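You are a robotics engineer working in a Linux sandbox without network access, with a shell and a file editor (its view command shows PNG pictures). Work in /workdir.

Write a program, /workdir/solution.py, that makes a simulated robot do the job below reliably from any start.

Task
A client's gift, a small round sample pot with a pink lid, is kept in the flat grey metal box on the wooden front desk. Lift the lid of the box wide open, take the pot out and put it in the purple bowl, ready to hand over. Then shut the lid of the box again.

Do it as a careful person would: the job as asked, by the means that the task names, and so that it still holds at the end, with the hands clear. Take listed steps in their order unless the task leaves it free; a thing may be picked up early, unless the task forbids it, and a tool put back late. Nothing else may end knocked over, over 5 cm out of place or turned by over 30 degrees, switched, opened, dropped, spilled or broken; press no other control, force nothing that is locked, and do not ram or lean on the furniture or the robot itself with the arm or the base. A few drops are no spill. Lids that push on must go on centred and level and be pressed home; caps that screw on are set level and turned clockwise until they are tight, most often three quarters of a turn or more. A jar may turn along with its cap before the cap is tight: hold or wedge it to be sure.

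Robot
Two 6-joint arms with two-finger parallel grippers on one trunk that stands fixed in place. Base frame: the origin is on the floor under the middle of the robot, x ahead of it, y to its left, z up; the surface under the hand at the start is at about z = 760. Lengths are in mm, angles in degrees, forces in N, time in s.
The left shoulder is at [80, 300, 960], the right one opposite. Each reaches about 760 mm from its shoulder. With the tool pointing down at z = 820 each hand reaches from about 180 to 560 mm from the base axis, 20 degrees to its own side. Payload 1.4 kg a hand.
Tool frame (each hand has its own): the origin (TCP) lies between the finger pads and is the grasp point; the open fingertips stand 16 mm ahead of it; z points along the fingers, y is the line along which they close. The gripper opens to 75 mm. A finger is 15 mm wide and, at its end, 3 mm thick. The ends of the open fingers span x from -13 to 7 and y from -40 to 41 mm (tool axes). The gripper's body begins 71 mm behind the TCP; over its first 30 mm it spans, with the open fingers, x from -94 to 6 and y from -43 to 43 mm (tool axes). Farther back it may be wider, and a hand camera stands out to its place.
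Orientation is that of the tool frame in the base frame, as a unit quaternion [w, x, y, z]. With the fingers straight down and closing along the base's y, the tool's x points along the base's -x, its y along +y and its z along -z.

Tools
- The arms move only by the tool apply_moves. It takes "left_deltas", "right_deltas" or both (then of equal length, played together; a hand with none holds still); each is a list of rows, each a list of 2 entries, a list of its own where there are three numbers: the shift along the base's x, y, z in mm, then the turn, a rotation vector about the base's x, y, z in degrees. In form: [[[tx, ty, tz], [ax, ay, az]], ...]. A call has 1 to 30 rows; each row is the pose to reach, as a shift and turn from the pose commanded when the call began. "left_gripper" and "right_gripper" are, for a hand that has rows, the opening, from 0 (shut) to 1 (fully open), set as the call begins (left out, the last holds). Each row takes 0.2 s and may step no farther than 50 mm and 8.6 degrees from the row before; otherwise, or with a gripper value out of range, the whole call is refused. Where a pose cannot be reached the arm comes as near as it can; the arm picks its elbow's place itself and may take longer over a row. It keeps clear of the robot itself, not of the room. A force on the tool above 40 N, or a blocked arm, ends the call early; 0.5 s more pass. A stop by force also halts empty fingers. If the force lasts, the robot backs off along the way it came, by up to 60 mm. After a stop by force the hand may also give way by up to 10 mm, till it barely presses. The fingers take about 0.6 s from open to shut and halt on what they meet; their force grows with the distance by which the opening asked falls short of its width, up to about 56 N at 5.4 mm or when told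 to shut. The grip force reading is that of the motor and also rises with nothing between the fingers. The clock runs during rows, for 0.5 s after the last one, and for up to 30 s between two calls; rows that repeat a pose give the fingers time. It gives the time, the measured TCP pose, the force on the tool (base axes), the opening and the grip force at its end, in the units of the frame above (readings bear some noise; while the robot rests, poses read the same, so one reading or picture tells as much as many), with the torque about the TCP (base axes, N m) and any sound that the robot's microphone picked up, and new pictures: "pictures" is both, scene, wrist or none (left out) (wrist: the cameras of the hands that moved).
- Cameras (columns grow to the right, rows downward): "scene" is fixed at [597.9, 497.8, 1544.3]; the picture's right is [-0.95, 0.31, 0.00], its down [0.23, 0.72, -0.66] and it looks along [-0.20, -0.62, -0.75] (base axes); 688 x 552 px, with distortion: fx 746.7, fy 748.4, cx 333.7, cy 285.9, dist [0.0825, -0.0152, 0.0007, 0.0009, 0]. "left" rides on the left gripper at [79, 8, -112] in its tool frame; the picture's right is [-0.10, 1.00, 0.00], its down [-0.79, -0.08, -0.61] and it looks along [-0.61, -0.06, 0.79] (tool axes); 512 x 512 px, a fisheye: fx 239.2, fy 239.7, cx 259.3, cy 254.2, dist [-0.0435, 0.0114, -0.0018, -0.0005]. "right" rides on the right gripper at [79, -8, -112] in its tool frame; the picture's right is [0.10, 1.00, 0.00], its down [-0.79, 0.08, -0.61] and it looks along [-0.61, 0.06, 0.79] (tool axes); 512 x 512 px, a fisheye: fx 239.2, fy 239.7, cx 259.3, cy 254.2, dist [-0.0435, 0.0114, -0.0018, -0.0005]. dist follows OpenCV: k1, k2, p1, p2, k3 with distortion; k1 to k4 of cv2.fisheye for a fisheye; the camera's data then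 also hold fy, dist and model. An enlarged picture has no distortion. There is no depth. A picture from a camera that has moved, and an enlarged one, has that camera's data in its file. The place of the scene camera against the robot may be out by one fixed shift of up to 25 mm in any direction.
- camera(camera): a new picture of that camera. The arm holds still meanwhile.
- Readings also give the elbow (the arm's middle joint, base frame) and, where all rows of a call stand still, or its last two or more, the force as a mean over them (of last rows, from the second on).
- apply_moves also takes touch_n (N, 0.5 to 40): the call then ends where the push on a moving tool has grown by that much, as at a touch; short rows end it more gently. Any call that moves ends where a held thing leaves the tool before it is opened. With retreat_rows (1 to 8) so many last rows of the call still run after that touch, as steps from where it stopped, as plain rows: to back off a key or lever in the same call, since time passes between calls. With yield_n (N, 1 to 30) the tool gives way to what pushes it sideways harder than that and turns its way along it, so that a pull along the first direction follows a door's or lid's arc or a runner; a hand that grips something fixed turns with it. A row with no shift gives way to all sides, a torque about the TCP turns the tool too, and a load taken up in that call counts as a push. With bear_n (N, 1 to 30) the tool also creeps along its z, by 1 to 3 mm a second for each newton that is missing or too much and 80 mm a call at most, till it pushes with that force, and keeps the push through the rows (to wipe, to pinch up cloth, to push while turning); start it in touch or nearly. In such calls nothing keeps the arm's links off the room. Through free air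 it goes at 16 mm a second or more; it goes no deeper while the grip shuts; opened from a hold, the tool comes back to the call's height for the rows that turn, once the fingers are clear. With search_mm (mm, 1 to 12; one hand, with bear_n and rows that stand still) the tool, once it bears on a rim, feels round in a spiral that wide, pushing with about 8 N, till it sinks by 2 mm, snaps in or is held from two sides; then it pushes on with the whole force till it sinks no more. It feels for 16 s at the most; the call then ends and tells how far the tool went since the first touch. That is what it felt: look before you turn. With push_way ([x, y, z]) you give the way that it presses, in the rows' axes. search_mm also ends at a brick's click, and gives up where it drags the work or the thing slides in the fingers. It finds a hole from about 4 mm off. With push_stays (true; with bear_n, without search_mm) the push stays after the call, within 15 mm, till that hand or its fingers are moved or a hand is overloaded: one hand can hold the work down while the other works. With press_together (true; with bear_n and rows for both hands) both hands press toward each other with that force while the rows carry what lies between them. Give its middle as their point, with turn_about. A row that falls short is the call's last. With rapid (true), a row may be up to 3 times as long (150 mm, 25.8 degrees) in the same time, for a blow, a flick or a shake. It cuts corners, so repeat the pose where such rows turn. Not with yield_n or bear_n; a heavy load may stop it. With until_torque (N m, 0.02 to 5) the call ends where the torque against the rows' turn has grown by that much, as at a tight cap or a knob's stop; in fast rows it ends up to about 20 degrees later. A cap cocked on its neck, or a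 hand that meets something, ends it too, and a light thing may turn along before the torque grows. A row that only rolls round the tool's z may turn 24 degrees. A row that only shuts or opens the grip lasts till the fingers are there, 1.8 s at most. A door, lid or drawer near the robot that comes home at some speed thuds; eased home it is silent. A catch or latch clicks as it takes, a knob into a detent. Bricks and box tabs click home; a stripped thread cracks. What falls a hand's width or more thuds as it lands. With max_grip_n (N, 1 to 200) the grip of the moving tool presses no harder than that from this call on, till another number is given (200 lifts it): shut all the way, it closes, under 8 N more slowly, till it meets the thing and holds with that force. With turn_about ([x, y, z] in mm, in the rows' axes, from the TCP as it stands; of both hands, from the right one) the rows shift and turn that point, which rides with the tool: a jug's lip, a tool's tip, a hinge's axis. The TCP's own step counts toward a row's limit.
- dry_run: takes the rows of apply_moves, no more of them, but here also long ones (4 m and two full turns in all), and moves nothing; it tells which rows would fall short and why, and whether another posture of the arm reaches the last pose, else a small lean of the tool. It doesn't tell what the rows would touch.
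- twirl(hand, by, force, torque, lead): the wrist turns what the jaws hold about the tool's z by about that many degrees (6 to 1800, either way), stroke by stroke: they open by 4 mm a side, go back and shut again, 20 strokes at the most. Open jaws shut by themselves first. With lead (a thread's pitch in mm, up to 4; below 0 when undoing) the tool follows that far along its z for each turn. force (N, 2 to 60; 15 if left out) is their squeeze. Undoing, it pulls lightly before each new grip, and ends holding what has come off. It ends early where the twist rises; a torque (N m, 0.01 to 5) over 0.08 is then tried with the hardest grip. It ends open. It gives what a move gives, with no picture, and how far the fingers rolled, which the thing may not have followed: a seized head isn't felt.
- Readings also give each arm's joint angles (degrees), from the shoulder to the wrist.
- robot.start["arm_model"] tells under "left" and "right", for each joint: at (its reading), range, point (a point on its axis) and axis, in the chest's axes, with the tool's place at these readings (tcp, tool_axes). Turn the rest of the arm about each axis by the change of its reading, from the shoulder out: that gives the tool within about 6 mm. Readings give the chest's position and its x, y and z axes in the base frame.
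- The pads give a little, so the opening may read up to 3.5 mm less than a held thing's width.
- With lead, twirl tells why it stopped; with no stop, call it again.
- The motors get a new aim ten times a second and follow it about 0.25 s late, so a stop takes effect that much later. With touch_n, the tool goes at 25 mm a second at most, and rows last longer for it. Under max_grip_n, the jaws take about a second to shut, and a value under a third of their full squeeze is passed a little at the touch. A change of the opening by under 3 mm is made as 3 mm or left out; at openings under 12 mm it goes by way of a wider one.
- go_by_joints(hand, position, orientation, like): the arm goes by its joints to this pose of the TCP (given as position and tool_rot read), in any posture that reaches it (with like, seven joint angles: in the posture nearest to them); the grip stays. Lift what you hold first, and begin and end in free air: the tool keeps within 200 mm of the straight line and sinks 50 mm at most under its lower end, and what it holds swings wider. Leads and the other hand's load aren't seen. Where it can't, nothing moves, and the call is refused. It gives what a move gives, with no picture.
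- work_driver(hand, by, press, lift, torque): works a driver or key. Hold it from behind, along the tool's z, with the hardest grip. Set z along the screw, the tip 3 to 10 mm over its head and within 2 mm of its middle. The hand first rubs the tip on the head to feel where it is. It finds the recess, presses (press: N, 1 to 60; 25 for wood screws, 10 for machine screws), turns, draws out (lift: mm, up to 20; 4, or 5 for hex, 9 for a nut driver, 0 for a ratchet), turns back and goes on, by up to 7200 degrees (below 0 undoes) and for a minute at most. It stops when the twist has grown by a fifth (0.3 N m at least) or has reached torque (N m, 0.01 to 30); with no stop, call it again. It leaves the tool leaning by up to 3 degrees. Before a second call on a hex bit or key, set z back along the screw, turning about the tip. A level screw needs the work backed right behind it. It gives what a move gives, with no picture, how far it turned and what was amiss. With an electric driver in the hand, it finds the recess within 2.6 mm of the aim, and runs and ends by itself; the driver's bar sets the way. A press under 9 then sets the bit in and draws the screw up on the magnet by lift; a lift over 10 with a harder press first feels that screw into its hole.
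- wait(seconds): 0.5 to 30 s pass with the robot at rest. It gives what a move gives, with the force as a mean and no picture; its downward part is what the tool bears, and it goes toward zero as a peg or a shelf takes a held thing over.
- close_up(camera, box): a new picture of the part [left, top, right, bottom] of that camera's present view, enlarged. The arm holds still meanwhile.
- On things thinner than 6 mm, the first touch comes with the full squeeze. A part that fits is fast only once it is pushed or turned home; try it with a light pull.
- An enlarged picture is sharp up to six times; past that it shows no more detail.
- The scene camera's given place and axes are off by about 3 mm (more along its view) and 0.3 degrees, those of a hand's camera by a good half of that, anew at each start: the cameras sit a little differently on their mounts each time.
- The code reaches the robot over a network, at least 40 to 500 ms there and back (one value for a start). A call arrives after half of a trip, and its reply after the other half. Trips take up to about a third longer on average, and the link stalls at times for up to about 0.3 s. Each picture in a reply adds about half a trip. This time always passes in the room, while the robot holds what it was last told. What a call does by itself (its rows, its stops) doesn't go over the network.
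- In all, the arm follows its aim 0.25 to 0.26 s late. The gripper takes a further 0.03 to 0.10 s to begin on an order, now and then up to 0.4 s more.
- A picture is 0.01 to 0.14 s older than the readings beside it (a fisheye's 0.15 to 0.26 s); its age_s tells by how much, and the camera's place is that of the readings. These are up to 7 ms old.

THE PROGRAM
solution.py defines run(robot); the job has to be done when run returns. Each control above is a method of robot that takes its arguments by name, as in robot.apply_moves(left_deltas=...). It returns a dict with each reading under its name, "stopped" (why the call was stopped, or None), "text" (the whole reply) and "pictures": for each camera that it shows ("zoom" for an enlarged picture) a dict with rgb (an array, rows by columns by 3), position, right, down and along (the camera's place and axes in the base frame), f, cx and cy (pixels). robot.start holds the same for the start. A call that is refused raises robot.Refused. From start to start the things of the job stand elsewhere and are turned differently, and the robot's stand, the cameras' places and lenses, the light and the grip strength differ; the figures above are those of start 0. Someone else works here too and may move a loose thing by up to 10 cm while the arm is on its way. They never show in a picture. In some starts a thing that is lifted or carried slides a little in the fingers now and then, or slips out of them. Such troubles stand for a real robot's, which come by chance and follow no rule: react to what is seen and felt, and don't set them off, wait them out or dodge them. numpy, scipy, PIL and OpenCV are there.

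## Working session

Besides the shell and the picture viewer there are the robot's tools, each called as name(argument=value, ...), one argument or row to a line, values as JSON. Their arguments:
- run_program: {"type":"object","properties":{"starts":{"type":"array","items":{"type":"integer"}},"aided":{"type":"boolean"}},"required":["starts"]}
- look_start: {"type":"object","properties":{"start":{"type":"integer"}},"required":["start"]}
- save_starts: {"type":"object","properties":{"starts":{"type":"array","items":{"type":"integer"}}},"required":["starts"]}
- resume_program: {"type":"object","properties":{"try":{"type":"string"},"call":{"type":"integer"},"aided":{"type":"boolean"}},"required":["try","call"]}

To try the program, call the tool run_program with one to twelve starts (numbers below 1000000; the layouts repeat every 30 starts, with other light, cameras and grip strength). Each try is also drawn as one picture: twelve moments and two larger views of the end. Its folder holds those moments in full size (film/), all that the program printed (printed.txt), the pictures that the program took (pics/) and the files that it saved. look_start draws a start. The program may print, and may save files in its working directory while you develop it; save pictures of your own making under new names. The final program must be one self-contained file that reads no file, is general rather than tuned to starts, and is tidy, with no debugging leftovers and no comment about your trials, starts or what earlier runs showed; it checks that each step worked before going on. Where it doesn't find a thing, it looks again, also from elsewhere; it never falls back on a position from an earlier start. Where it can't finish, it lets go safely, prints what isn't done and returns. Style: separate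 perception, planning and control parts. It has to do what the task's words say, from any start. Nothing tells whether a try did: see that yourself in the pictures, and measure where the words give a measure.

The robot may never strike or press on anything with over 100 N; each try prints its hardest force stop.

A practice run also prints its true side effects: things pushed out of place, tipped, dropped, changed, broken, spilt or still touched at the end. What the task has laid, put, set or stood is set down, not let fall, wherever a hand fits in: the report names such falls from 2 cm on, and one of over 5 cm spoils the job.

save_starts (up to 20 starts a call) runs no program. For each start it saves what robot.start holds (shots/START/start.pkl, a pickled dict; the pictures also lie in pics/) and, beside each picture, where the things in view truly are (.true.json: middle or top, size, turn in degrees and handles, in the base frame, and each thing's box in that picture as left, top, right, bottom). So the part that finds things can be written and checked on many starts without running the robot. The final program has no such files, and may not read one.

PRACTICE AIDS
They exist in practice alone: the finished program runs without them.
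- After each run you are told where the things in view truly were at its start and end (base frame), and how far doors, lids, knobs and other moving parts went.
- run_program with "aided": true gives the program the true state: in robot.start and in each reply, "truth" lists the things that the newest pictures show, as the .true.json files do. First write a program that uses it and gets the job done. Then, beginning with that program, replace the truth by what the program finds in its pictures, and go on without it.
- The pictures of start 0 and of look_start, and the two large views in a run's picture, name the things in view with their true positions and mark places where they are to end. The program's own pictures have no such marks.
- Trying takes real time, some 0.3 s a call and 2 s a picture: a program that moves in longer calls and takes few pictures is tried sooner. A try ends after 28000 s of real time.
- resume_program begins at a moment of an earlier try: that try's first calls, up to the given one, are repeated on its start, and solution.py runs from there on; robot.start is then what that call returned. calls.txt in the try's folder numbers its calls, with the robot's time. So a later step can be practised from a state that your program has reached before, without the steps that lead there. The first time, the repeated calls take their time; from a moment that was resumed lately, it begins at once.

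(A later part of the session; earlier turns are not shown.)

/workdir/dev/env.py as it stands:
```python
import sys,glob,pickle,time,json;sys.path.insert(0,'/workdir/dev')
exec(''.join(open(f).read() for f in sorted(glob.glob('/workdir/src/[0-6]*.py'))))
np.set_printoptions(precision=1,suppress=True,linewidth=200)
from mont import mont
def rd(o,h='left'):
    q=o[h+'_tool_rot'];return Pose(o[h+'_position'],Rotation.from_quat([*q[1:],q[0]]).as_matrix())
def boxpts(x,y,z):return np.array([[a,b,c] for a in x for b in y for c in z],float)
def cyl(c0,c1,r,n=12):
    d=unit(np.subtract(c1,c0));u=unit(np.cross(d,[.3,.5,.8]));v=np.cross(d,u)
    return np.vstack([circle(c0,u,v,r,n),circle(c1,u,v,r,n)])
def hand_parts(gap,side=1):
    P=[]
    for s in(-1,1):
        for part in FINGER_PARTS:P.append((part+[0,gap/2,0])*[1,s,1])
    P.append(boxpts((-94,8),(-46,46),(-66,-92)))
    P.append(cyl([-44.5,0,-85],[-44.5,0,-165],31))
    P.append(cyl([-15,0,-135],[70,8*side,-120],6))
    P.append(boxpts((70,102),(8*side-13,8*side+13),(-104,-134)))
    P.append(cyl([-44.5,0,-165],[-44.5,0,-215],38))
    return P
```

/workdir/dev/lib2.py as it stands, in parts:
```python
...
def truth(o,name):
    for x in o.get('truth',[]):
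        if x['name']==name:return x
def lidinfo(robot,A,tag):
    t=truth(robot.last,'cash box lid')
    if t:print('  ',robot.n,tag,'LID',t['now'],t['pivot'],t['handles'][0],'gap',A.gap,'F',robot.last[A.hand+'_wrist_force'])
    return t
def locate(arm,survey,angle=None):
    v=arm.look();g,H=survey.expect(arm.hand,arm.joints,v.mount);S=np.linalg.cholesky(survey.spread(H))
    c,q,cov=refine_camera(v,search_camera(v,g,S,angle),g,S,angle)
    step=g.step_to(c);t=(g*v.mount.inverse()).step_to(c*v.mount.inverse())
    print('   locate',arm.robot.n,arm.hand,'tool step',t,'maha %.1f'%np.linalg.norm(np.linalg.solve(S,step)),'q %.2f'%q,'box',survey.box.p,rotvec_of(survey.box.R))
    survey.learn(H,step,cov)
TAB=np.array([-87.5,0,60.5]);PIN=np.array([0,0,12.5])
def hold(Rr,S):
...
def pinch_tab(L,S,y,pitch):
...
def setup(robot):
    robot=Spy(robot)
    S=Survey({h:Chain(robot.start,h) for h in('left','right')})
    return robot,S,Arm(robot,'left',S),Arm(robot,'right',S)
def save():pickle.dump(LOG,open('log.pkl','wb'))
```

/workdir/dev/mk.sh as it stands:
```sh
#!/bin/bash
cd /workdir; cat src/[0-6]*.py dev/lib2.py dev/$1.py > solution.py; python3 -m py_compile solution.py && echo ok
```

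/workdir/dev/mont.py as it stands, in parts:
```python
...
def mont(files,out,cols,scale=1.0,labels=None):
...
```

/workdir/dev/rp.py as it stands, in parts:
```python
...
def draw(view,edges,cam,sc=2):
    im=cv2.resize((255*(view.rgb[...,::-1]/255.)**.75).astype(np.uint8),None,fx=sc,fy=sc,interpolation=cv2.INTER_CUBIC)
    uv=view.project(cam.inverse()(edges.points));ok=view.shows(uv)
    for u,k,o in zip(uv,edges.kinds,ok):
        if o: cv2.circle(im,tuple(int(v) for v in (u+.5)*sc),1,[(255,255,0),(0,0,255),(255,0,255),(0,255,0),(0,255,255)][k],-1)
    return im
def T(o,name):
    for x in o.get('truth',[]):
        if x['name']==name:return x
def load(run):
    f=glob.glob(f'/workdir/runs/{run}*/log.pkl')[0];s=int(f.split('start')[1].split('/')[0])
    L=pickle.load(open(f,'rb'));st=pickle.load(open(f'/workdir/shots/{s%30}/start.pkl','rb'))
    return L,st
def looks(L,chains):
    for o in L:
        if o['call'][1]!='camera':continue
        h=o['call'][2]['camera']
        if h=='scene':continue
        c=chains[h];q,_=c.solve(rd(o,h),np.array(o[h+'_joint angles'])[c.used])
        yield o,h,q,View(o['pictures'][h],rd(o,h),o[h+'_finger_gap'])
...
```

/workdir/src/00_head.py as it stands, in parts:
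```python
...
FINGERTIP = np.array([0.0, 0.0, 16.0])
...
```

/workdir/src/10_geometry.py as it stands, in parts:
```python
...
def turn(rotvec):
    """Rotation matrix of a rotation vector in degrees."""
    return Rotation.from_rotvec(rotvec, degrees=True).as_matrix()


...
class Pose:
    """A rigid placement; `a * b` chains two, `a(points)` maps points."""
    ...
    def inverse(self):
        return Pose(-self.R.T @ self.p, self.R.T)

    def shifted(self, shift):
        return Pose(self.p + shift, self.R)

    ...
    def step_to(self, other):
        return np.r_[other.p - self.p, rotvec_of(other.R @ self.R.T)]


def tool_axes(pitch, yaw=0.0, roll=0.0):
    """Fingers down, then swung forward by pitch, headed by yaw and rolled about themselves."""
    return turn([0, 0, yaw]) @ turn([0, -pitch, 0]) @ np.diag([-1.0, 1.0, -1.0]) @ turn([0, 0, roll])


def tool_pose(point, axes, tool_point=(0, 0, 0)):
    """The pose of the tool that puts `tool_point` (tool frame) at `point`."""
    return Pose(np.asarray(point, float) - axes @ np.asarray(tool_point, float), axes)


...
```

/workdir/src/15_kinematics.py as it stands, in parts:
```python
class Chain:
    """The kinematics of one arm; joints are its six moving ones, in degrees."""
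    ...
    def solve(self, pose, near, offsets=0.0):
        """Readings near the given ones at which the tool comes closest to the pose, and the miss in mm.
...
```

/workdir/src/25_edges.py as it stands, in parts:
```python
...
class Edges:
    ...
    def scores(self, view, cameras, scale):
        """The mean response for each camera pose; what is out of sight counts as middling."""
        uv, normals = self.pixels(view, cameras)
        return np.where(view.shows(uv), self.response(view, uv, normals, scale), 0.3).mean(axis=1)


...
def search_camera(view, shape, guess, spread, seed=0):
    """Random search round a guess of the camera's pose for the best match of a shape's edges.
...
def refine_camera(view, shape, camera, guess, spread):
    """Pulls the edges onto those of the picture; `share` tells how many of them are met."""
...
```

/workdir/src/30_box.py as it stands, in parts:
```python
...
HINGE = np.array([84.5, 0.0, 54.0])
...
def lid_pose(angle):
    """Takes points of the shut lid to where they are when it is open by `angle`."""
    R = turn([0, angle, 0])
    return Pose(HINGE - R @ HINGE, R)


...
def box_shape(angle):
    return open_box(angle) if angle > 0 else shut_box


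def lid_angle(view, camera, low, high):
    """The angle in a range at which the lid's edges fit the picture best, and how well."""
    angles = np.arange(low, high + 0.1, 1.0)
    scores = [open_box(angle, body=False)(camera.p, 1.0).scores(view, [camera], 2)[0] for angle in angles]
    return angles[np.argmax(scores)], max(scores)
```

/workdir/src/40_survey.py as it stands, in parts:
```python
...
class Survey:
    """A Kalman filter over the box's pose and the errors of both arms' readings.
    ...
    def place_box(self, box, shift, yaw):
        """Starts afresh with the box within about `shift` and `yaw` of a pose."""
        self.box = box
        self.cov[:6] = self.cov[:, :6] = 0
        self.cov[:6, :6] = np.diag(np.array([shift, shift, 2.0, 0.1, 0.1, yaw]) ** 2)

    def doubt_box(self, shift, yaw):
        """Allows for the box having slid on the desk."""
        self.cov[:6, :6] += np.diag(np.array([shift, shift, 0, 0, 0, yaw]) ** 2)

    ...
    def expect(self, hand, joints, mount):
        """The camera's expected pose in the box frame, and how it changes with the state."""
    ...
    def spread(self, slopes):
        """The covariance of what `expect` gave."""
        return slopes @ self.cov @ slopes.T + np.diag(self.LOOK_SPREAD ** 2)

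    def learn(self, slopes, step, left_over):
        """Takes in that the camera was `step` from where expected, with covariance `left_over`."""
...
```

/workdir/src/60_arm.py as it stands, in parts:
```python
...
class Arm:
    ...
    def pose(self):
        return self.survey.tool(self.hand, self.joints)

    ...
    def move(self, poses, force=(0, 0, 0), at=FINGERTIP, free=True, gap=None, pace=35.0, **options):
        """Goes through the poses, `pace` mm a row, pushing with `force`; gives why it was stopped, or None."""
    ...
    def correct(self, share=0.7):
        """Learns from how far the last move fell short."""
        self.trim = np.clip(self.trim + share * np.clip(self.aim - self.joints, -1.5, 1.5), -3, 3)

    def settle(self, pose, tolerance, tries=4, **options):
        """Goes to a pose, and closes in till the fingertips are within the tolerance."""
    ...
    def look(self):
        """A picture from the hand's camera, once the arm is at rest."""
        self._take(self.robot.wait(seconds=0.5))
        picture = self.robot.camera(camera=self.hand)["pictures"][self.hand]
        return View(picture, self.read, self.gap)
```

View /workdir/dev/m1.png

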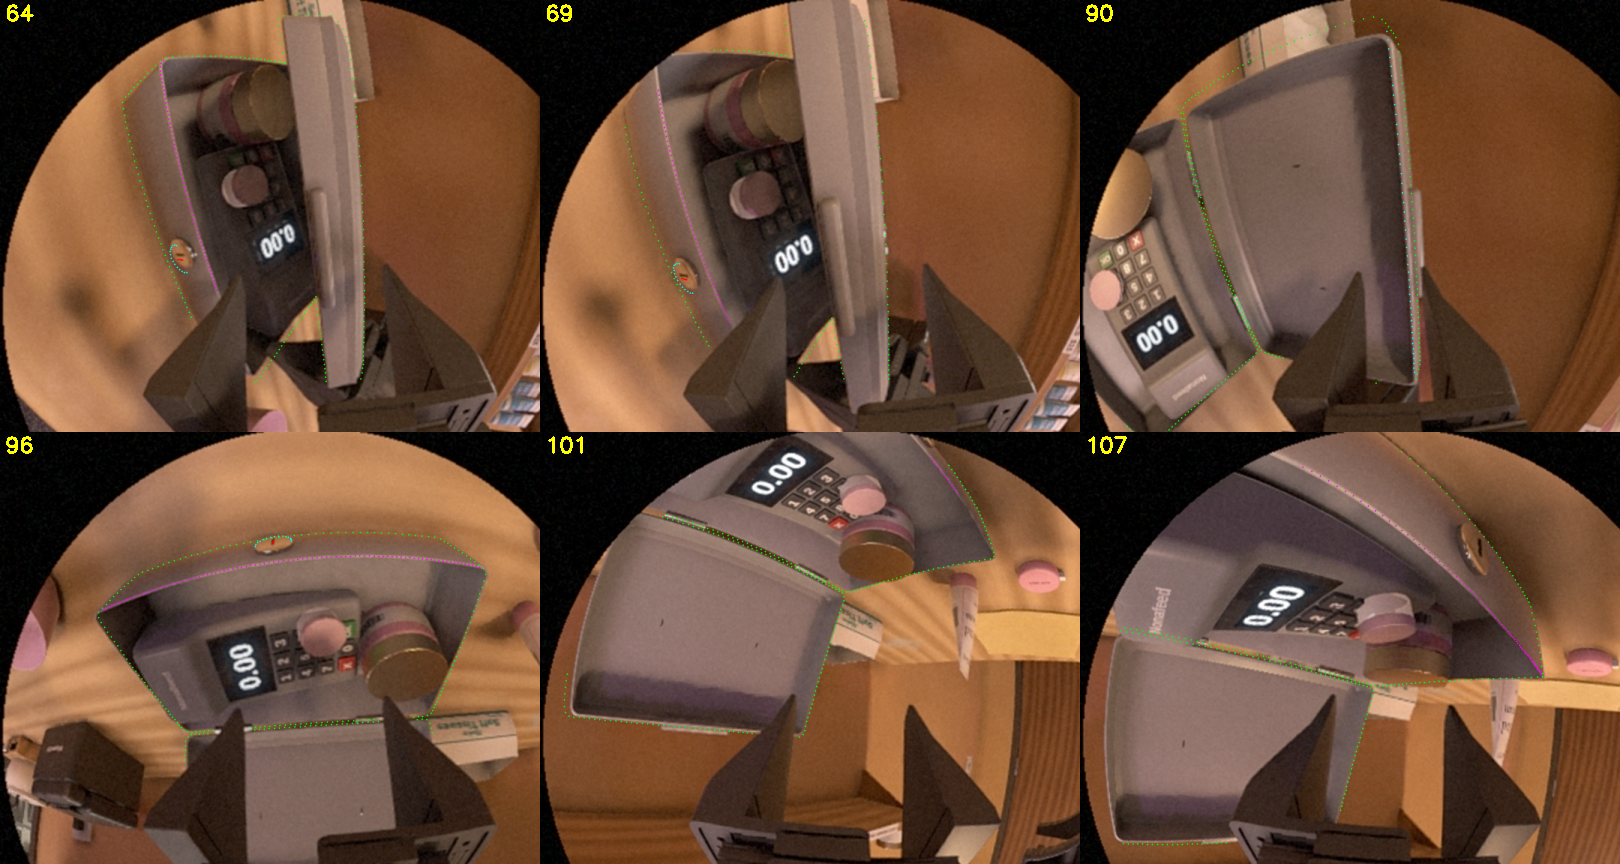

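```bash
cd /workdir && cat > dev/q.py <<'E'
from rp import *
L,st=load('018');ch={h:Chain(st,h) for h in('left','right')};ims=[];lab=[]
for o,h,q,v in looks(L,ch):
    t=T(o,'cash box lid');ang=t['now'] if t['now']>1 else 0
    S=Survey(ch);yaw=-1 if ang>100 else 0
    S.place_box(Pose(t['pivot'],turn([0,0,yaw]))*Pose(-HINGE),1,.3)
    g,H=S.expect(h,q,v.mount);C=S.spread(H);sh=box_shape(ang);res=[]
    for seed in range(5):
        m=refine_camera(v,sh,search_camera(v,sh,g,C,seed),g,C)
        res.append((sh(m.camera.p,1).scores(v,[m.camera],1.0)[0],m))
    res.sort(key=lambda x:-x[0]);m=res[0][1]
    print(o['call'][0],h,ang,'err',(S.box.inverse()*rd(o,h)).step_to(m.camera*v.mount.inverse()),[('%.3f'%a,'%.2f'%b.share,'%.1f'%np.linalg.norm(b.camera.p-m.camera.p)) for a,b in res])
    if o['call'][0] in(87,90,101,93):ims.append(draw(v,sh(m.camera.p,1),m.camera)[:720,:850]);lab.append(o['call'][0])
mont(ims,'/workdir/dev/m1.png',2,.9,lab)
E
python3 dev/q.py | tr -d "'"
```

```text
3 left 0 err [ 2.8 -4.5  9.4 -1.5 -2.  -1. ] [(0.445, 0.72, 0.0), (0.445, 0.72, 0.1), (0.445, 0.72, 0.5), (0.444, 0.72, 0.3), (0.444, 0.72, 0.3)]
6 left 0 err [-0.9 -5.2 10.5 -0.5 -2.7 -1. ] [(0.440, 0.81, 0.0), (0.440, 0.81, 0.1), (0.439, 0.82, 0.2), (0.439, 0.81, 0.2), (0.439, 0.82, 0.2)]
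10 right 0 err [-0.5 -4.8 -0.4 -0.5 -4.   3.9] [(0.413, 0.84, 0.0), (0.413, 0.84, 0.1), (0.412, 0.84, 0.1), (0.412, 0.84, 0.2), (0.412, 0.84, 0.2)]
15 right 0 err [-1.7 -4.4 -1.1 -0.2 -3.4  3.5] [(0.396, 0.86, 0.0), (0.396, 0.85, 0.1), (0.396, 0.85, 0.1), (0.395, 0.84, 0.3), (0.394, 0.85, 0.2)]
26 left 0 err [-8.4 -3.8 12.9 -0.6 -1.9  0.5] [(0.481, 0.81, 0.0), (0.481, 0.81, 0.1), (0.481, 0.81, 0.1), (0.480, 0.82, 0.1), (0.480, 0.81, 0.1)]
32 left 0 err [-8.  -3.3 13.1 -0.7 -2.   0.2] [(0.468, 0.82, 0.0), (0.467, 0.82, 0.1), (0.466, 0.82, 0.1), (0.464, 0.82, 0.2), (0.464, 0.82, 0.1)]
49 left 21.1 err [ 2.2  2.9  8.  -2.1  0.2 -1. ] [(0.441, 0.75, 0.0), (0.439, 0.75, 0.5), (0.438, 0.75, 1.7), (0.433, 0.77, 2.8), (0.431, 0.74, 3.4)]
64 left 22.5 err [-2.5 -1.2  8.3 -1.  -4.5  0.1] [(0.499, 0.82, 0.0), (0.498, 0.81, 0.3), (0.496, 0.80, 1.5), (0.496, 0.81, 1.7), (0.495, 0.78, 2.1)]
69 left 22.5 err [-4.4 -7.  10.2 -0.3 -3.1  0.1] [(0.413, 0.69, 0.0), (0.412, 0.69, 0.1), (0.409, 0.70, 0.4), (0.408, 0.72, 0.9), (0.396, 0.73, 5.3)]
73 left 23.8 err [ 2.1 -3.8  5.8  0.7  1.7  0.4] [(0.372, 0.80, 0.0), (0.372, 0.80, 0.2), (0.371, 0.80, 0.1), (0.371, 0.81, 0.3), (0.362, 0.77, 3.5)]
87 left 105.0 err [  7.4 -15.7  -3.5  -0.6   0.8  -2.3] [(0.440, 0.75, 0.0), (0.440, 0.76, 0.2), (0.440, 0.75, 0.1), (0.440, 0.76, 0.1), (0.440, 0.75, 0.4)]
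90 left 105.0 err [ 3.5  1.9  5.5  0.1 -0.3  0.5] [(0.499, 0.83, 0.0), (0.499, 0.83, 0.1), (0.499, 0.83, 0.1), (0.499, 0.85, 0.1), (0.499, 0.83, 0.1)]
93 left 105.0 err [ 5.7 -0.6 10.2 -1.5 -0.5 -1.5] [(0.549, 0.88, 0.0), (0.548, 0.91, 0.3), (0.548, 0.89, 0.1), (0.548, 0.90, 0.5), (0.547, 0.90, 0.9)]
96 left 105.0 err [ 1.3 -2.6  6.6 -0.9 -1.7 -1.4] [(0.484, 0.85, 0.0), (0.484, 0.85, 0.1), (0.482, 0.84, 0.6), (0.471, 0.84, 3.8), (0.466, 0.81, 5.6)]
101 right 105.0 err [ 3.2  4.8 -1.9 -3.1 -3.4  2.6] [(0.479, 0.82, 0.0), (0.479, 0.82, 0.1), (0.478, 0.82, 0.1), (0.478, 0.82, 0.1), (0.477, 0.82, 0.0)]
104 right 105.0 err [ 0.4 -1.9  0.3 -2.3 -3.2  3.6] [(0.469, 0.75, 0.0), (0.469, 0.75, 0.1), (0.468, 0.75, 0.1), (0.468, 0.75, 0.0), (0.466, 0.77, 0.8)]
107 right 105.0 err [ 1.1  6.2  0.9 -4.  -2.5  2.2] [(0.434, 0.77, 0.0), (0.433, 0.70, 3.6), (0.429, 0.77, 0.5), (0.428, 0.77, 0.8), (0.427, 0.76, 0.9)]
```

View /workdir/dev/m1.png

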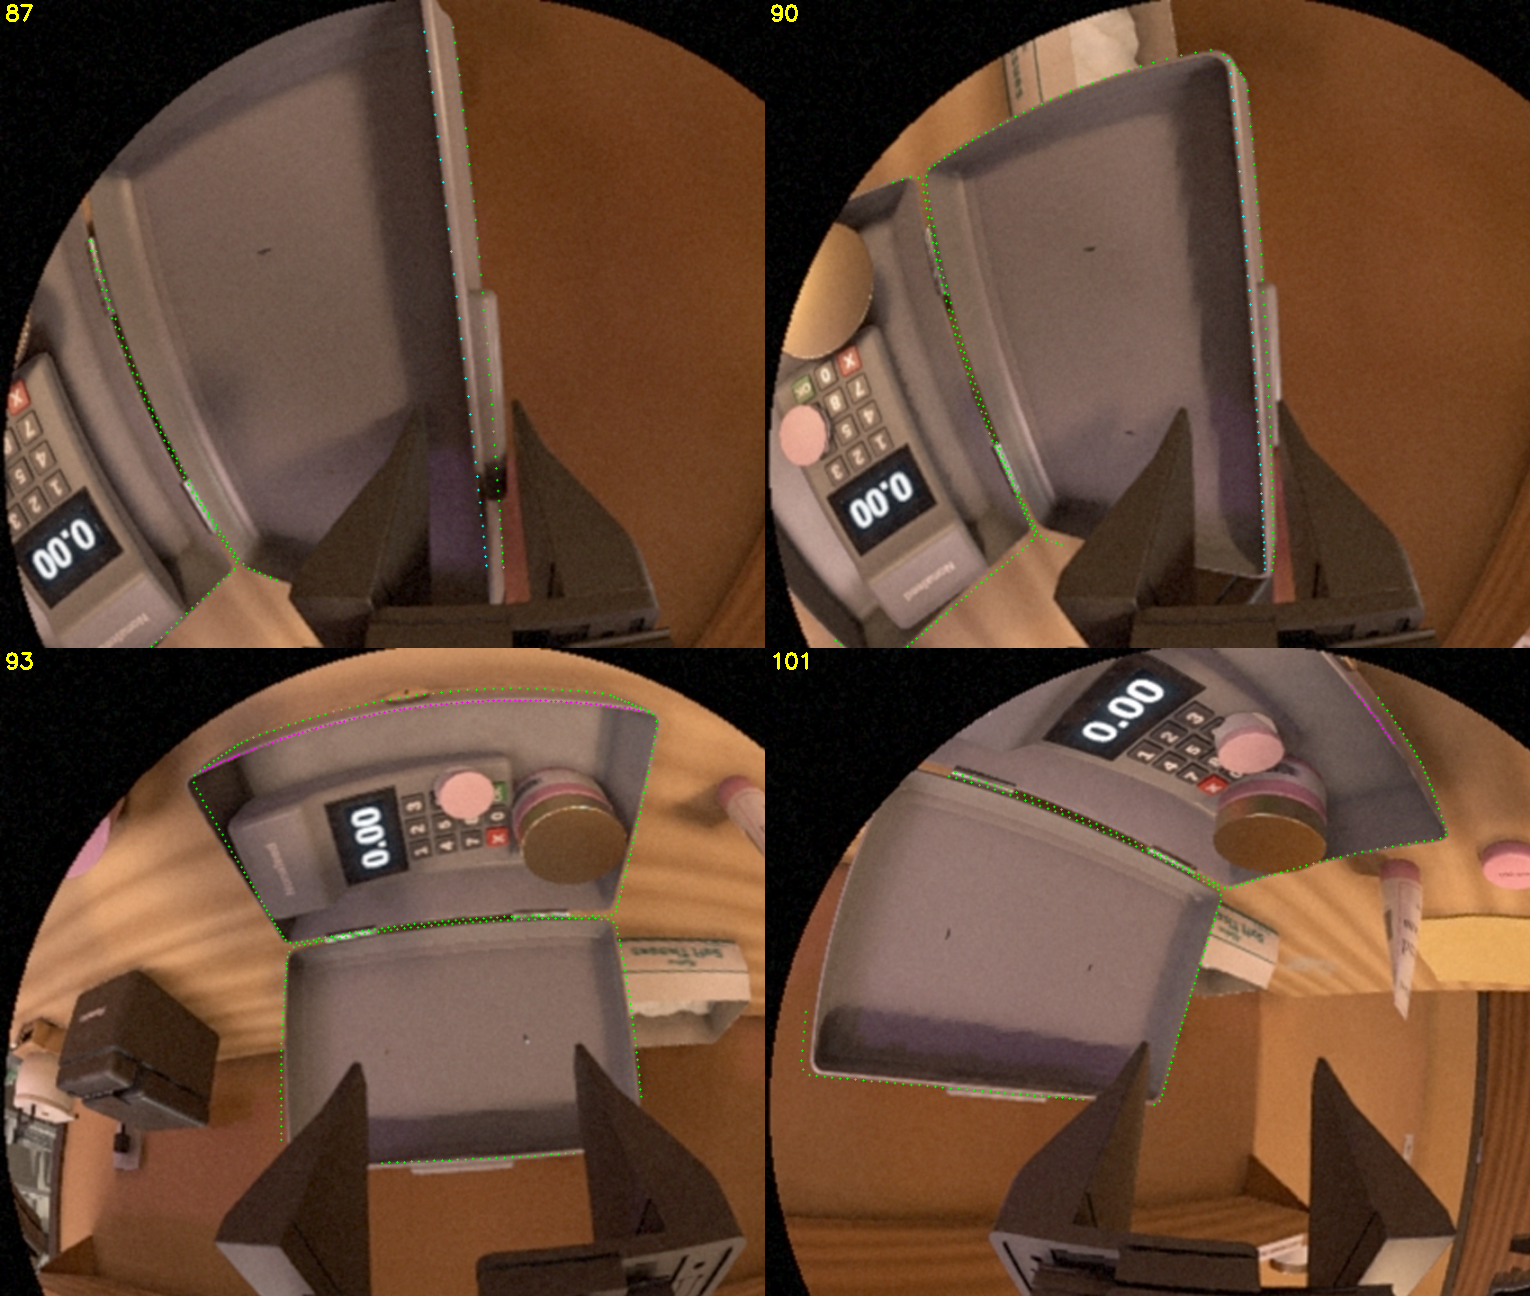

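```bash
cd /workdir && python3 - <<'E'
import pickle
L=pickle.load(open('/workdir/runs/017_start0/log.pkl','rb'))
o=L[66];print(list(o.keys()));print(o['text'][:400]);print(o.get('heard'))
p='/workdir/dev/lib2.py';s=open(p).read()
a=s.index('def locate');b=s.index('TAB=')
s=s[:a]+'''def locate(arm,survey,angle=0,scan=None):
    v=arm.look();g,H=survey.expect(arm.hand,arm.joints,v.mount);C=survey.spread(H)
    if scan:angle=lid_angle(v,g,*scan)[0]
    sh=box_shape(angle)
    m=refine_camera(v,sh,search_camera(v,sh,g,C),g,C)
    step=g.step_to(m.camera);t=(g*v.mount.inverse()).step_to(m.camera*v.mount.inverse())
    print('   locate',arm.robot.n,arm.hand[0],angle,t,'maha %.1f'%np.sqrt(step@np.linalg.solve(C,step)),'q %.2f'%m.share)
    survey.learn(H,step,m.cov)
    return angle
'''+s[b:]
open(p,'w').write(s)
E
cat > dev/e15.py <<'E'
def blob(phi):
    pts=np.array([[-92,57],[-92,64.5],[-83,53.5],[-80.5,53.5],[-81,76.4],[-76,80],[-70,82]])-TAB[[0,2]]
    c,s=np.cos(np.radians(phi)),np.sin(np.radians(phi));n=-pts[:,0]*s+pts[:,1]*c
    return n.min(),n.max()
def pitch_at(th):return np.interp(th,[0,20,45,60,105],[67,68,72,72,58])
def deep(theta,y=-10,s=22,n=None):
    pitch=pitch_at(theta);R=tool_axes(pitch,0,90);lo,hi=blob(theta-90+pitch)
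    n=(lo+hi)/2 if n is None else lo+n
    up=R[:,1]*np.sign(R[2,1])
    return Pose(lid_pose(theta)(TAB+[0,y,0])+n*up+(s-16)*R[:,2],R)
def lift(th):return lid_pose(th).R@[0,0,3.3*np.cos(np.radians(th+12))]
def run(robot):
    robot,S,L,Rr=setup(robot)
    try:
        lid=truth(robot.start,'cash box lid');S.place_box(Pose(np.array(lid['pivot'])-HINGE),5,1)
        L.move([Pose([380,300,1000],tool_axes(0)),Pose([400,110,1040],tool_axes(20))]);locate(L,S)
        L.move([S.box*tool_pose([-160,60,200],tool_axes(35))]);locate(L,S)
        at=hold(Rr,S);y=-10
        pinch_tab(L,S,y,67)
        held=L.pose;L.trim=L.trim*0
        for f in (4,6,8,10,12,14,16,18,20,22,25):
            L.move([held]*2,force=[-0.3*f,0,f],at=PIN,pace=8,free=False)
            up=L.pose(PIN)[2]-held(PIN)[2]
            if up>8 or L.gap<3:break
        print('   f',f,'up %.1f'%up,L.gap);lidinfo(robot,L,'pop')
        if L.gap<3 or up<8:return
        for th in (12,18,24):
            L.move([S.box*tool_pose(lid_pose(th)(TAB+[0,y,0]),tool_axes(67,0,90),PIN)],force=lift(th),pace=12);L.correct()
        lidinfo(robot,L,'pinched')
        Rr.move([at(-128,60),at(-130,76),at(-115,70)],pace=12);Rr.settle(at(-103,60),2,3,pace=12)
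        Rr.move([at(-103,62)],force=[0,1,2.5])
        L.move([L.pose]*3,gap=40,force=lift(24)/2)
        Rr.settle(at(-103,66),2,3,force=[0,2,3.5])
        P=L.pose;L.move([P.shifted(-25*P.R[:,2])]*2,gap=75)
        Rr.settle(at(-103,66),2,3,force=[0,2,3.5]);th=locate(L,S,scan=(10,35));lidinfo(robot,L,'propped')
        L.settle(S.box*deep(th,y,s=-5),3,3,pace=10)
        L.settle(S.box*deep(th,y),2,3,pace=10)
        L.move([S.box*deep(th+1,y)]*2,gap=38)
        L.move([S.box*deep(th+2,y)]*6,gap=0,max_grip_n=10,force=lift(24));lidinfo(robot,L,'gripped')
        for th in (32,40):
            L.move([S.box*deep(th)],pace=12,force=lift(th));L.correct()
        lidinfo(robot,L,th)
        Rr.move([at(-103,66),at(-150,105),S.box*tool_pose([-100,-220,200],tool_axes(30,60,45))])
        for th in (48,56,64,72,80,88,96,103):
            L.move([S.box*deep(th)],pace=12,force=lift(th));L.correct()
            if th in(64,103) or L.gap<3:lidinfo(robot,L,th)
            if L.gap<3:return
        L.move([L.pose]*3,gap=30)
        P=L.pose;L.move([P.shifted(-70*P.R[:,2])],pace=15);S.doubt_box(3,1);locate(L,S,105)
        L.move([S.box*tool_pose([-20,20,230],tool_axes(25,0,0))],gap=75);locate(L,S,105)
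        L.move([S.box*tool_pose([-10,20,160],tool_axes(20,0,0))]);locate(L,S,105)
        L.move([S.box*tool_pose([-80,120,260],tool_axes(25,0,0)),Pose([380,330,1000],tool_axes(0))])
        Rr.move([S.box*tool_pose([-60,-150,220],tool_axes(20,25,0))],gap=60);locate(Rr,S,105)
        for z in (170,110,80):
            Rr.move([S.box*tool_pose([-25,15,z],tool_axes(48,42,0))],gap=60);locate(Rr,S,105)
            robot.close_up(camera='right',box=[160,20,360,220] if z>100 else [180,100,340,260])
        for t in robot.last['truth']:
            if 'pot' in t['name'] or 'five' in t['name'] or t['name'] in('cash box','card reader') or ('sugar' in t['name'] and t['centre'][2]<810):print('  ',t['name'],t['centre'],t.get('size'),t.get('tilt'),t.get('axis'))
        Rr.move([S.box*tool_pose([-25,15,150],tool_axes(48,42,0)),S.box*tool_pose([-60,-220,160],tool_axes(25,25,0))]);locate(Rr,S,105)
        L.move([S.box*tool_pose([-80,120,260],tool_axes(25,0,0)),S.box*deep(105,s=-50)],gap=36);locate(L,S,105)
        L.settle(S.box*deep(105,s=-15),2,3)
        L.settle(S.box*deep(105,s=20),2,3,pace=12)
        L.move([S.box*deep(105,s=20)]*6,gap=0,max_grip_n=10);lidinfo(robot,L,'regripped')
        for th in (97,88,80,72,64,56,48,40,32,24,17,12):
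            L.move([S.box*deep(th)],pace=12,force=lift(th));L.correct()
            if th in(64,12) or L.gap<3:lidinfo(robot,L,th)
            if L.gap<3:return
        L.move([S.box*deep(10,n=20)]*2,gap=40,force=lift(10));L.correct();lidinfo(robot,L,'open')
        L.settle(S.box*deep(4,n=20,s=14),1.5,4,force=lift(4),pace=8);lidinfo(robot,L,'low')
        L.settle(S.box*deep(4,n=20,s=3),1.5,3,force=lift(4),pace=5);lidinfo(robot,L,'out')
        L.move([S.box*deep(4,n=20,s=3).shifted([0,0,-12])],force=lift(4)/2,pace=4);lidinfo(robot,L,'down')
        L.move([S.box*deep(4,n=20,s=-25).shifted([0,0,-12])],pace=10);L.look();lidinfo(robot,L,'clear')
        R=tool_axes(40,0,90)
        L.move([S.box*tool_pose([-110,-10,120],tool_axes(60,0,90),FINGERTIP),S.box*tool_pose([-64,-10,100],R,FINGERTIP)],gap=0,max_grip_n=200)
        L.settle(S.box*tool_pose([-64,-10,92],R,FINGERTIP),2,3)
        for f in (0,4,8,12,16,20,25):
            L.move([S.box*tool_pose([-64,-10,84],R,FINGERTIP)]*2,force=[0,0,-f],pace=8,free=False);t=lidinfo(robot,L,'press %d %s'%(f,(S.box.inverse()*L.pose)(FINGERTIP)))
            if t['now']<.1 and f>4:break
        L.move([L.pose,S.box*tool_pose([-64,-10,120],R,FINGERTIP),S.box*tool_pose([-160,60,200],tool_axes(35))]);locate(L,S)
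    finally:save()
E
dev/mk.sh e15
```

```text
['stopped', 'text', 'clock', 'left_position', 'left_tool_rot', 'left_wrist_force', 'left_wrist_torque', 'left_finger_gap', 'left_gripper_force', 'left_joint angles', 'left_elbow', 'right_position', 'right_tool_rot', 'right_wrist_force', 'right_wrist_torque', 'right_finger_gap', 'right_gripper_force', 'right_joint angles', 'right_elbow', 'chest position', 'chest axes', 'truth', 'pictures', 'arm_model', "left joints allow a turn about the tool's z of", 'call', 'tag', 'left_mean force', 'right_mean force', 'taken', "right joints allow a turn about the tool's z of", 'heard', 'stopped in row 2 (left hand)']
clock: 73.6
left_position: [575.7, 112.1, 944.3]
left_tool_rot: [0.422, 0.57, 0.571, 0.414]
left_wrist_force: [0.6, 0.1, 0.6]
left_wrist_torque: [0.0, 0.0, -0.01]
left_finger_gap: 0.0
left_gripper_force: 20.3
left_joint angles: [32.9, 32.5, 0.0, 111.1, -33.2, 120.7, -78.6]
left_elbow: [196.0, 212.0, 1183.1]
right_position: [481.3, -91.2, 955.2]
right_tool_rot: [0.138, -0.084, 0.963, 0.216]
right_w
click
ok
```

run_program(
  starts=[2],
  aided=true,
)

```text
start 2: the program ran to its end; ended at 162 s after 141 calls; force stops 0; side effects: none; picture: runs/019_start2/film.png
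truly, at the start (base frame, mm): cash box lid middle [478.0, 121.0, 836.0], turned to -0.0 degrees (shut 0.0, open 105.0); mask bowl middle [406.0, -194.0, 788.0], turned 27.0 degrees; tube of hand cream middle [470.0, 350.0, 825.0], turned -100.0 degrees; gift card middle [370.0, -310.0, 760.0], turned -100.0 degrees; body tape measure middle [366.0, 350.0, 768.0], turned -180.0 degrees; receipt printer feed button middle [599.0, -325.0, 891.0], slid to -0.0 (shut 0.0, open 2.0); cash box middle [480.0, 121.0, 786.0], turned -90.0 degrees; card reader middle [484.0, 88.0, 804.0], turned 180.0 degrees; dust cloth middle [412.0, 548.0, 763.0], its own corners [[322.0, 660.0, 763.0], [299.0, 464.0, 764.0], [496.0, 440.0, 764.0], [519.0, 636.0, 764.0]], 100% lying open; receipt printer middle [670.0, -280.0, 824.0], turned -90.0 degrees; receipt printer paper lid middle [695.0, -280.0, 879.0], turned to -0.0 degrees (shut 0.0, open 95.0); aroma diffuser power switch middle [575.0, -546.0, 786.0], turned to -7.0 degrees (shut -7.0, open 7.0); aroma diffuser lid middle [653.0, -520.0, 879.0], turned to -0.0 degrees (shut 0.0, open 100.0); aroma diffuser middle [646.0, -520.0, 815.0], turned -90.0 degrees; tissue box middle [720.0, 320.0, 796.0], turned -88.0 degrees
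truly, at the end (base frame, mm): cash box lid middle [494.0, 126.0, 836.0], turned to -0.0 degrees (shut 0.0, open 105.0); sample pot of cream middle [478.0, 148.0, 805.0], turned -174.0 degrees; mask bowl middle [406.0, -194.0, 788.0], turned 27.0 degrees; card reader middle [500.0, 94.0, 800.0], turned 179.0 degrees; card reader enter key middle [486.0, 168.0, 794.0], slid to -0.0 (shut 0.0, open 2.0); lid of the jar of sugar scrub middle [512.0, 211.0, 813.0], turned -172.0 degrees; card reader five key middle [501.0, 135.0, 803.0], slid to -0.0 (shut 0.0, open 2.0); card reader cancel key middle [519.0, 167.0, 798.0], slid to -0.0 (shut 0.0, open 2.0); jar of sugar scrub middle [512.0, 211.0, 790.0], turned -172.0 degrees; cash box middle [496.0, 126.0, 786.0], turned -91.0 degrees; body tape measure middle [366.0, 350.0, 768.0], turned -180.0 degrees; tube of hand cream middle [470.0, 350.0, 825.0], turned -100.0 degrees; gift card middle [370.0, -310.0, 760.0], turned -100.0 degrees; receipt printer feed button middle [599.0, -325.0, 891.0], slid to -0.0 (shut 0.0, open 2.0); receipt printer middle [670.0, -280.0, 824.0], turned -90.0 degrees; receipt printer paper lid middle [695.0, -280.0, 879.0], turned to -0.0 degrees (shut 0.0, open 95.0)
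truly, parts that move: cash box lid turns from 0 (shut) to 105 (open) degrees: -0 at the start, -0 to 105 on the way, -0 at the end; receipt printer feed button slides from 0 (shut) to 2 (open) mm: -0 at the start, -0 to -0 on the way, -0 at the end; receipt printer paper lid turns from 0 (shut) to 95 (open) degrees: -0 at the start, -0 to -0 on the way, -0 at the end; aroma diffuser power switch turns from -7 (shut) to 7 (open) degrees: -7 at the start, -7 to -7 on the way, -7 at the end; aroma diffuser lid turns from 0 (shut) to 100 (open) degrees: -0 at the start, -0 to -0 on the way, -0 at the end; front desk right top drawer slides from 0 (shut) to 343 (open) mm: 0 at the start, 0 to 0 on the way, 0 at the end; front desk left top drawer slides from 0 (shut) to 343 (open) mm: 0 at the start, 0 to 0 on the way, 0 at the end; card reader enter key slides from 0 (shut) to 2 (open) mm: -0 at the start, -0 to -0 on the way, -0 at the end
hing left the tool; the commanded pose is now the measured one
   64 64 LID 63.1 [567.0, 122.0, 814.0] [494.0, 122.0, 972.0] gap 15.9 F [0.4, -0.4, -0.9]
   69 103 LID 102.3 [567.0, 122.0, 814.0] [609.0, 122.0, 982.0] gap 11.4 F [-7.4, 4.4, 0.2]
   locate 73 l 105 [-5.4 -1.3 -2.2 -0.3 -0.7  0.5] maha 1.7 q 0.83
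   locate 76 l 105 [-1.1 -0.3  3.  -1.3 -0.  -0.7] maha 1.7 q 0.71
   locate 79 l 105 [-2.5 -0.3  0.1 -0.1 -0.4 -0.1] maha 1.1 q 0.69
   locate 83 r 105 [ 7.3  5.6  0.9 -0.   1.4  0.7] maha 2.6 q 0.87
   locate 86 r 105 [-3.7 -3.8 -4.1  1.1 -0.3  0.3] maha 2.2 q 0.83
   locate 90 r 105 [-0.8 -0.7 -0.1  0.1 -0.4  0.1] maha 0.8 q 0.79
   locate 94 r 105 [-0.8  0.6  0.2 -0.   0.  -0.1] maha 0.6 q 0.74
   sample pot of cream [462.0, 144.0, 805.0] [31.0, 31.0, 19.0] 14 None
   card reader five key [485.0, 131.0, 803.0] None None [0.11, -0.22, -0.97]
   cash box [481.0, 122.0, 786.0] [250.0, 168.0, 53.0] 0 None
   card reader [485.0, 90.0, 800.0] [80.0, 170.0, 53.0] 7 None
   jar of sugar scrub [495.0, 207.0, 790.0] [66.0, 66.0, 51.0] 1 None
   locate 98 r 105 [ 1.1  3.2  1.7 -0.1  0.2 -0.2] maha 1.0 q 0.86
   locate 101 l 105 [-3.2  1.1 -1.8  0.2 -0.4  0.7] maha 1.3 q 0.81
   108 regripped LID 105.0 [567.0, 122.0, 814.0] [617.0, 122.0, 980.0] gap 12.0 F [-2.9, 0.8, 1.1]
   113 64 LID 64.5 [567.0, 122.0, 814.0] [498.0, 122.0, 973.0] gap 16.5 F [6.0, -4.0, -3.4]
   STOP 120 stopped in row 1 (left hand): the held thing left the tool; the commanded pose is now the measured one
   120 12 LID 7.4 [582.0, 125.0, 814.0] [411.0, 127.0, 843.0] gap 9.6 F [-2.7, -0.3, -0.7]
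   121 open LID 3.6 [582.0, 125.0, 814.0] [410.0, 127.0, 831.0] gap 39.9 F [-3.7, 0.5, -3.8]
   SOUND 124 heard: click
   125 low LID -0.0 [582.0, 125.0, 814.0] [409.0, 127.0, 820.0] gap 39.6 F [-3.6, 2.2, 1.7]
   127 out LID -0.0 [582.0, 125.0, 814.0] [409.0, 127.0, 820.0] gap 39.6 F [0.3, -0.8, -1.2]
   128 down LID -0.0 [582.0, 125.0, 814.0] [409.0, 127.0, 820.0] gap 39.6 F [-2.0, 2.5, 3.3]
   131 clear LID -0.0 [582.0, 125.0, 814.0] [409.0, 127.0, 820.0] gap 39.6 F [1.9, -0.9, -2.3]
   136 press 0 [-63.1 -12.5  87.5] LID -0.0 [582.0, 125.0, 814.0] [409.0, 127.0, 820.0] gap 0.0 F [0.6, 0.0, 3.4]
   137 press 4 [-75.5  -6.7  70.6] LID -0.0 [582.0, 125.0, 814.0] [409.0, 127.0, 820.0] gap 0.0 F [-0.8, 1.3, 1.0]
   138 press 8 [-89.5  -2.6  54. ] LID -0.0 [582.0, 125.0, 814.0] [409.0, 127.0, 820.0] gap 0.0 F [-0.1, -0.3, 1.0]
   locate 141 l 0 [-13.1  -4.4   4.6  -0.8   0.2  -0.7] maha 3.6 q 0.80
```

```bash
cd /workdir && head -24 runs/019_start2/printed.txt | cut -c1-150; cat > dev/q.py <<'E'
from rp import *
L,st=load('019')
for o in L[107:126]:
    t=T(o,'cash box lid');P=rd(o)
    print(o['call'][0],'L',P.p,np.degrees(np.arccos(-P.R[2,2])).round(),o['left_finger_gap'],o['left_gripper_force'],o['left_wrist_force'],t['now'],t['pivot'][0],(P.inverse()(t['handles'][0])))
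E
python3 dev/q.py
```

```text
   locate 3 l 0 [ 3.4 -6.9  6.7 -2.  -1.9  0.1] maha 1.0 q 0.66
   locate 6 l 0 [-6.8 -0.3  2.   0.4 -0.7 -0. ] maha 2.1 q 0.81
   locate 10 r 0 [ 3.4 -0.6  5.7 -0.1  1.1 -2.7] maha 1.2 q 0.84
   locate 14 r 0 [-1.  -0.3 -1.7  0.2  0.5 -0.3] maha 1.3 q 0.83
   hold [[-121.5 -123.1 -123.9 -124.1 -133. ]
 [  65.4   56.5   55.1   54.2   29.6]]
   locate 26 l 0 [-8.5  6.1  1.5  0.2 -0.2  0.8] maha 2.2 q 0.86
   locate 30 l 0 [-0.   2.   0.5 -0.  -0.2  0.4] maha 1.4 q 0.83
   tool in box [-1.1  0.3 -0.1 -0.2 -0.2  0.2] 9.6
   f 8 up 12.2 8.7
   38 pop LID 4.1 [566.0, 121.0, 814.0] [394.0, 121.0, 833.0] gap 8.7 F [-2.6, -0.5, -4.1]
   41 pinched LID 22.0 [566.0, 121.0, 814.0] [408.0, 121.0, 885.0] gap 7.5 F [-7.5, 0.9, -5.1]
   locate 52 l 21.0 [ 0.6 -0.4  2.1  0.1  0.6 -0.2] maha 1.4 q 0.92
   52 propped LID 19.8 [567.0, 121.0, 814.0] [406.0, 121.0, 879.0] gap 74.7 F [1.7, -1.5, -1.6]
   58 gripped LID 22.3 [567.0, 121.0, 814.0] [409.0, 121.0, 886.0] gap 27.9 F [-1.1, 0.5, 0.4]
   60 40 LID 37.7 [567.0, 122.0, 814.0] [434.0, 122.0, 925.0] gap 24.9 F [-1.2, 0.5, -4.8]
   STOP 64 stopped in row 2 (left hand): the held thing left the tool; the commanded pose is now the measured one
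   64 64 LID 63.1 [567.0, 122.0, 814.0] [494.0, 122.0, 972.0] gap 15.9 F [0.4, -0.4, -0.9]
   69 103 LID 102.3 [567.0, 122.0, 814.0] [609.0, 122.0, 982.0] gap 11.4 F [-7.4, 4.4, 0.2]
   locate 73 l 105 [-5.4 -1.3 -2.2 -0.3 -0.7  0.5] maha 1.7 q 0.83
   locate 76 l 105 [-1.1 -0.3  3.  -1.3 -0.  -0.7] maha 1.7 q 0.71
   locate 79 l 105 [-2.5 -0.3  0.1 -0.1 -0.4 -0.1] maha 1.1 q 0.69
   locate 83 r 105 [ 7.3  5.6  0.9 -0.   1.4  0.7] maha 2.6 q 0.87
   locate 86 r 105 [-3.7 -3.8 -4.1  1.1 -0.3  0.3] maha 2.2 q 0.83
108 L [629.1 111.4 965.2] 56.0 12.0 0.0 [-2.9, 0.8, 1.1] 105.0 567.0 [ 10.8   5.1 -18.3]
109 L [613.1 110.  969.9] 58.0 11.4 11.8 [6.4, -2.9, -0.2] 99.6 567.0 [ 12.    5.8 -17. ]
110 L [583.  109.9 973.2] 61.0 11.7 13.7 [9.7, -5.4, -0.5] 89.0 567.0 [ 12.1   6.3 -18.7]
111 L [558.9 110.9 970.9] 63.0 12.0 11.2 [5.8, -2.6, -1.6] 80.3 567.0 [ 10.9   6.1 -21.2]
112 L [538.  109.9 967.7] 67.0 13.5 13.7 [7.2, -3.5, -1.7] 73.1 567.0 [ 12.    6.5 -20.5]
113 L [513.5 110.1 960.7] 68.0 16.5 11.3 [6.0, -4.0, -3.4] 64.5 567.0 [ 11.7   5.4 -19.1]
114 L [493.2 110.5 951.9] 70.0 18.6 13.9 [6.1, -3.2, -3.9] 57.0 567.0 [ 11.3   4.5 -19.2]
115 L [473.6 112.7 942. ] 71.0 18.3 7.5 [2.7, -1.0, -2.3] 50.6 566.0 [  9.5   5.  -15.2]
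116 L [457.1 113.3 930.6] 70.0 19.2 12.1 [1.3, -1.3, 0.8] 44.4 566.0 [  9.9   4.8 -13.6]
117 L [443.1 113.6 918.2] 70.0 20.4 13.5 [-1.8, -1.8, 3.5] 38.0 566.0 [  9.7   3.6 -12. ]
118 L [430.9 113.  903.6] 70.0 21.3 14.0 [-5.6, -1.3, 6.7] 31.7 566.0 [ 10.2   2.8 -10.4]
119 L [417.8 117.  862.8] 66.0 21.3 9.6 [-6.9, -2.4, 3.4] 14.9 580.0 [ 9.1  0.3 -4.2]
120 L [410.1 120.7 838.1] 63.0 9.6 9.5 [-2.7, -0.3, -0.7] 7.4 582.0 [ 6.5  4.5 -1.4]
121 L [414.6 124.2 840.4] 63.0 39.9 1.4 [-3.7, 0.5, -3.8] 3.6 582.0 [  2.2 -10.6   0.2]
122 L [413.3 121.7 841.2] 65.0 39.9 1.4 [-0.7, 1.8, 3.0] 4.0 582.0 [ 5.  -9.   0.5]
123 L [411.3 119.2 840.6] 65.0 39.9 0.7 [0.4, 0.6, 0.8] 3.6 582.0 [ 7.4 -9.6  2.9]
124 L [410.  111.5 843.8] 67.0 39.6 0.1 [0.6, -1.9, -2.3] -0.0 582.0 [ 14.9 -22.7   8.4]
125 L [411.2 111.5 843.4] 66.0 39.6 0.2 [-3.6, 2.2, 1.7] -0.0 582.0 [ 15.  -22.7   7.2]
126 L [400.9 113.2 846.1] 66.0 39.6 0.0 [1.7, -1.6, -1.5] -0.0 582.0 [ 13.2 -21.   18. ]
```

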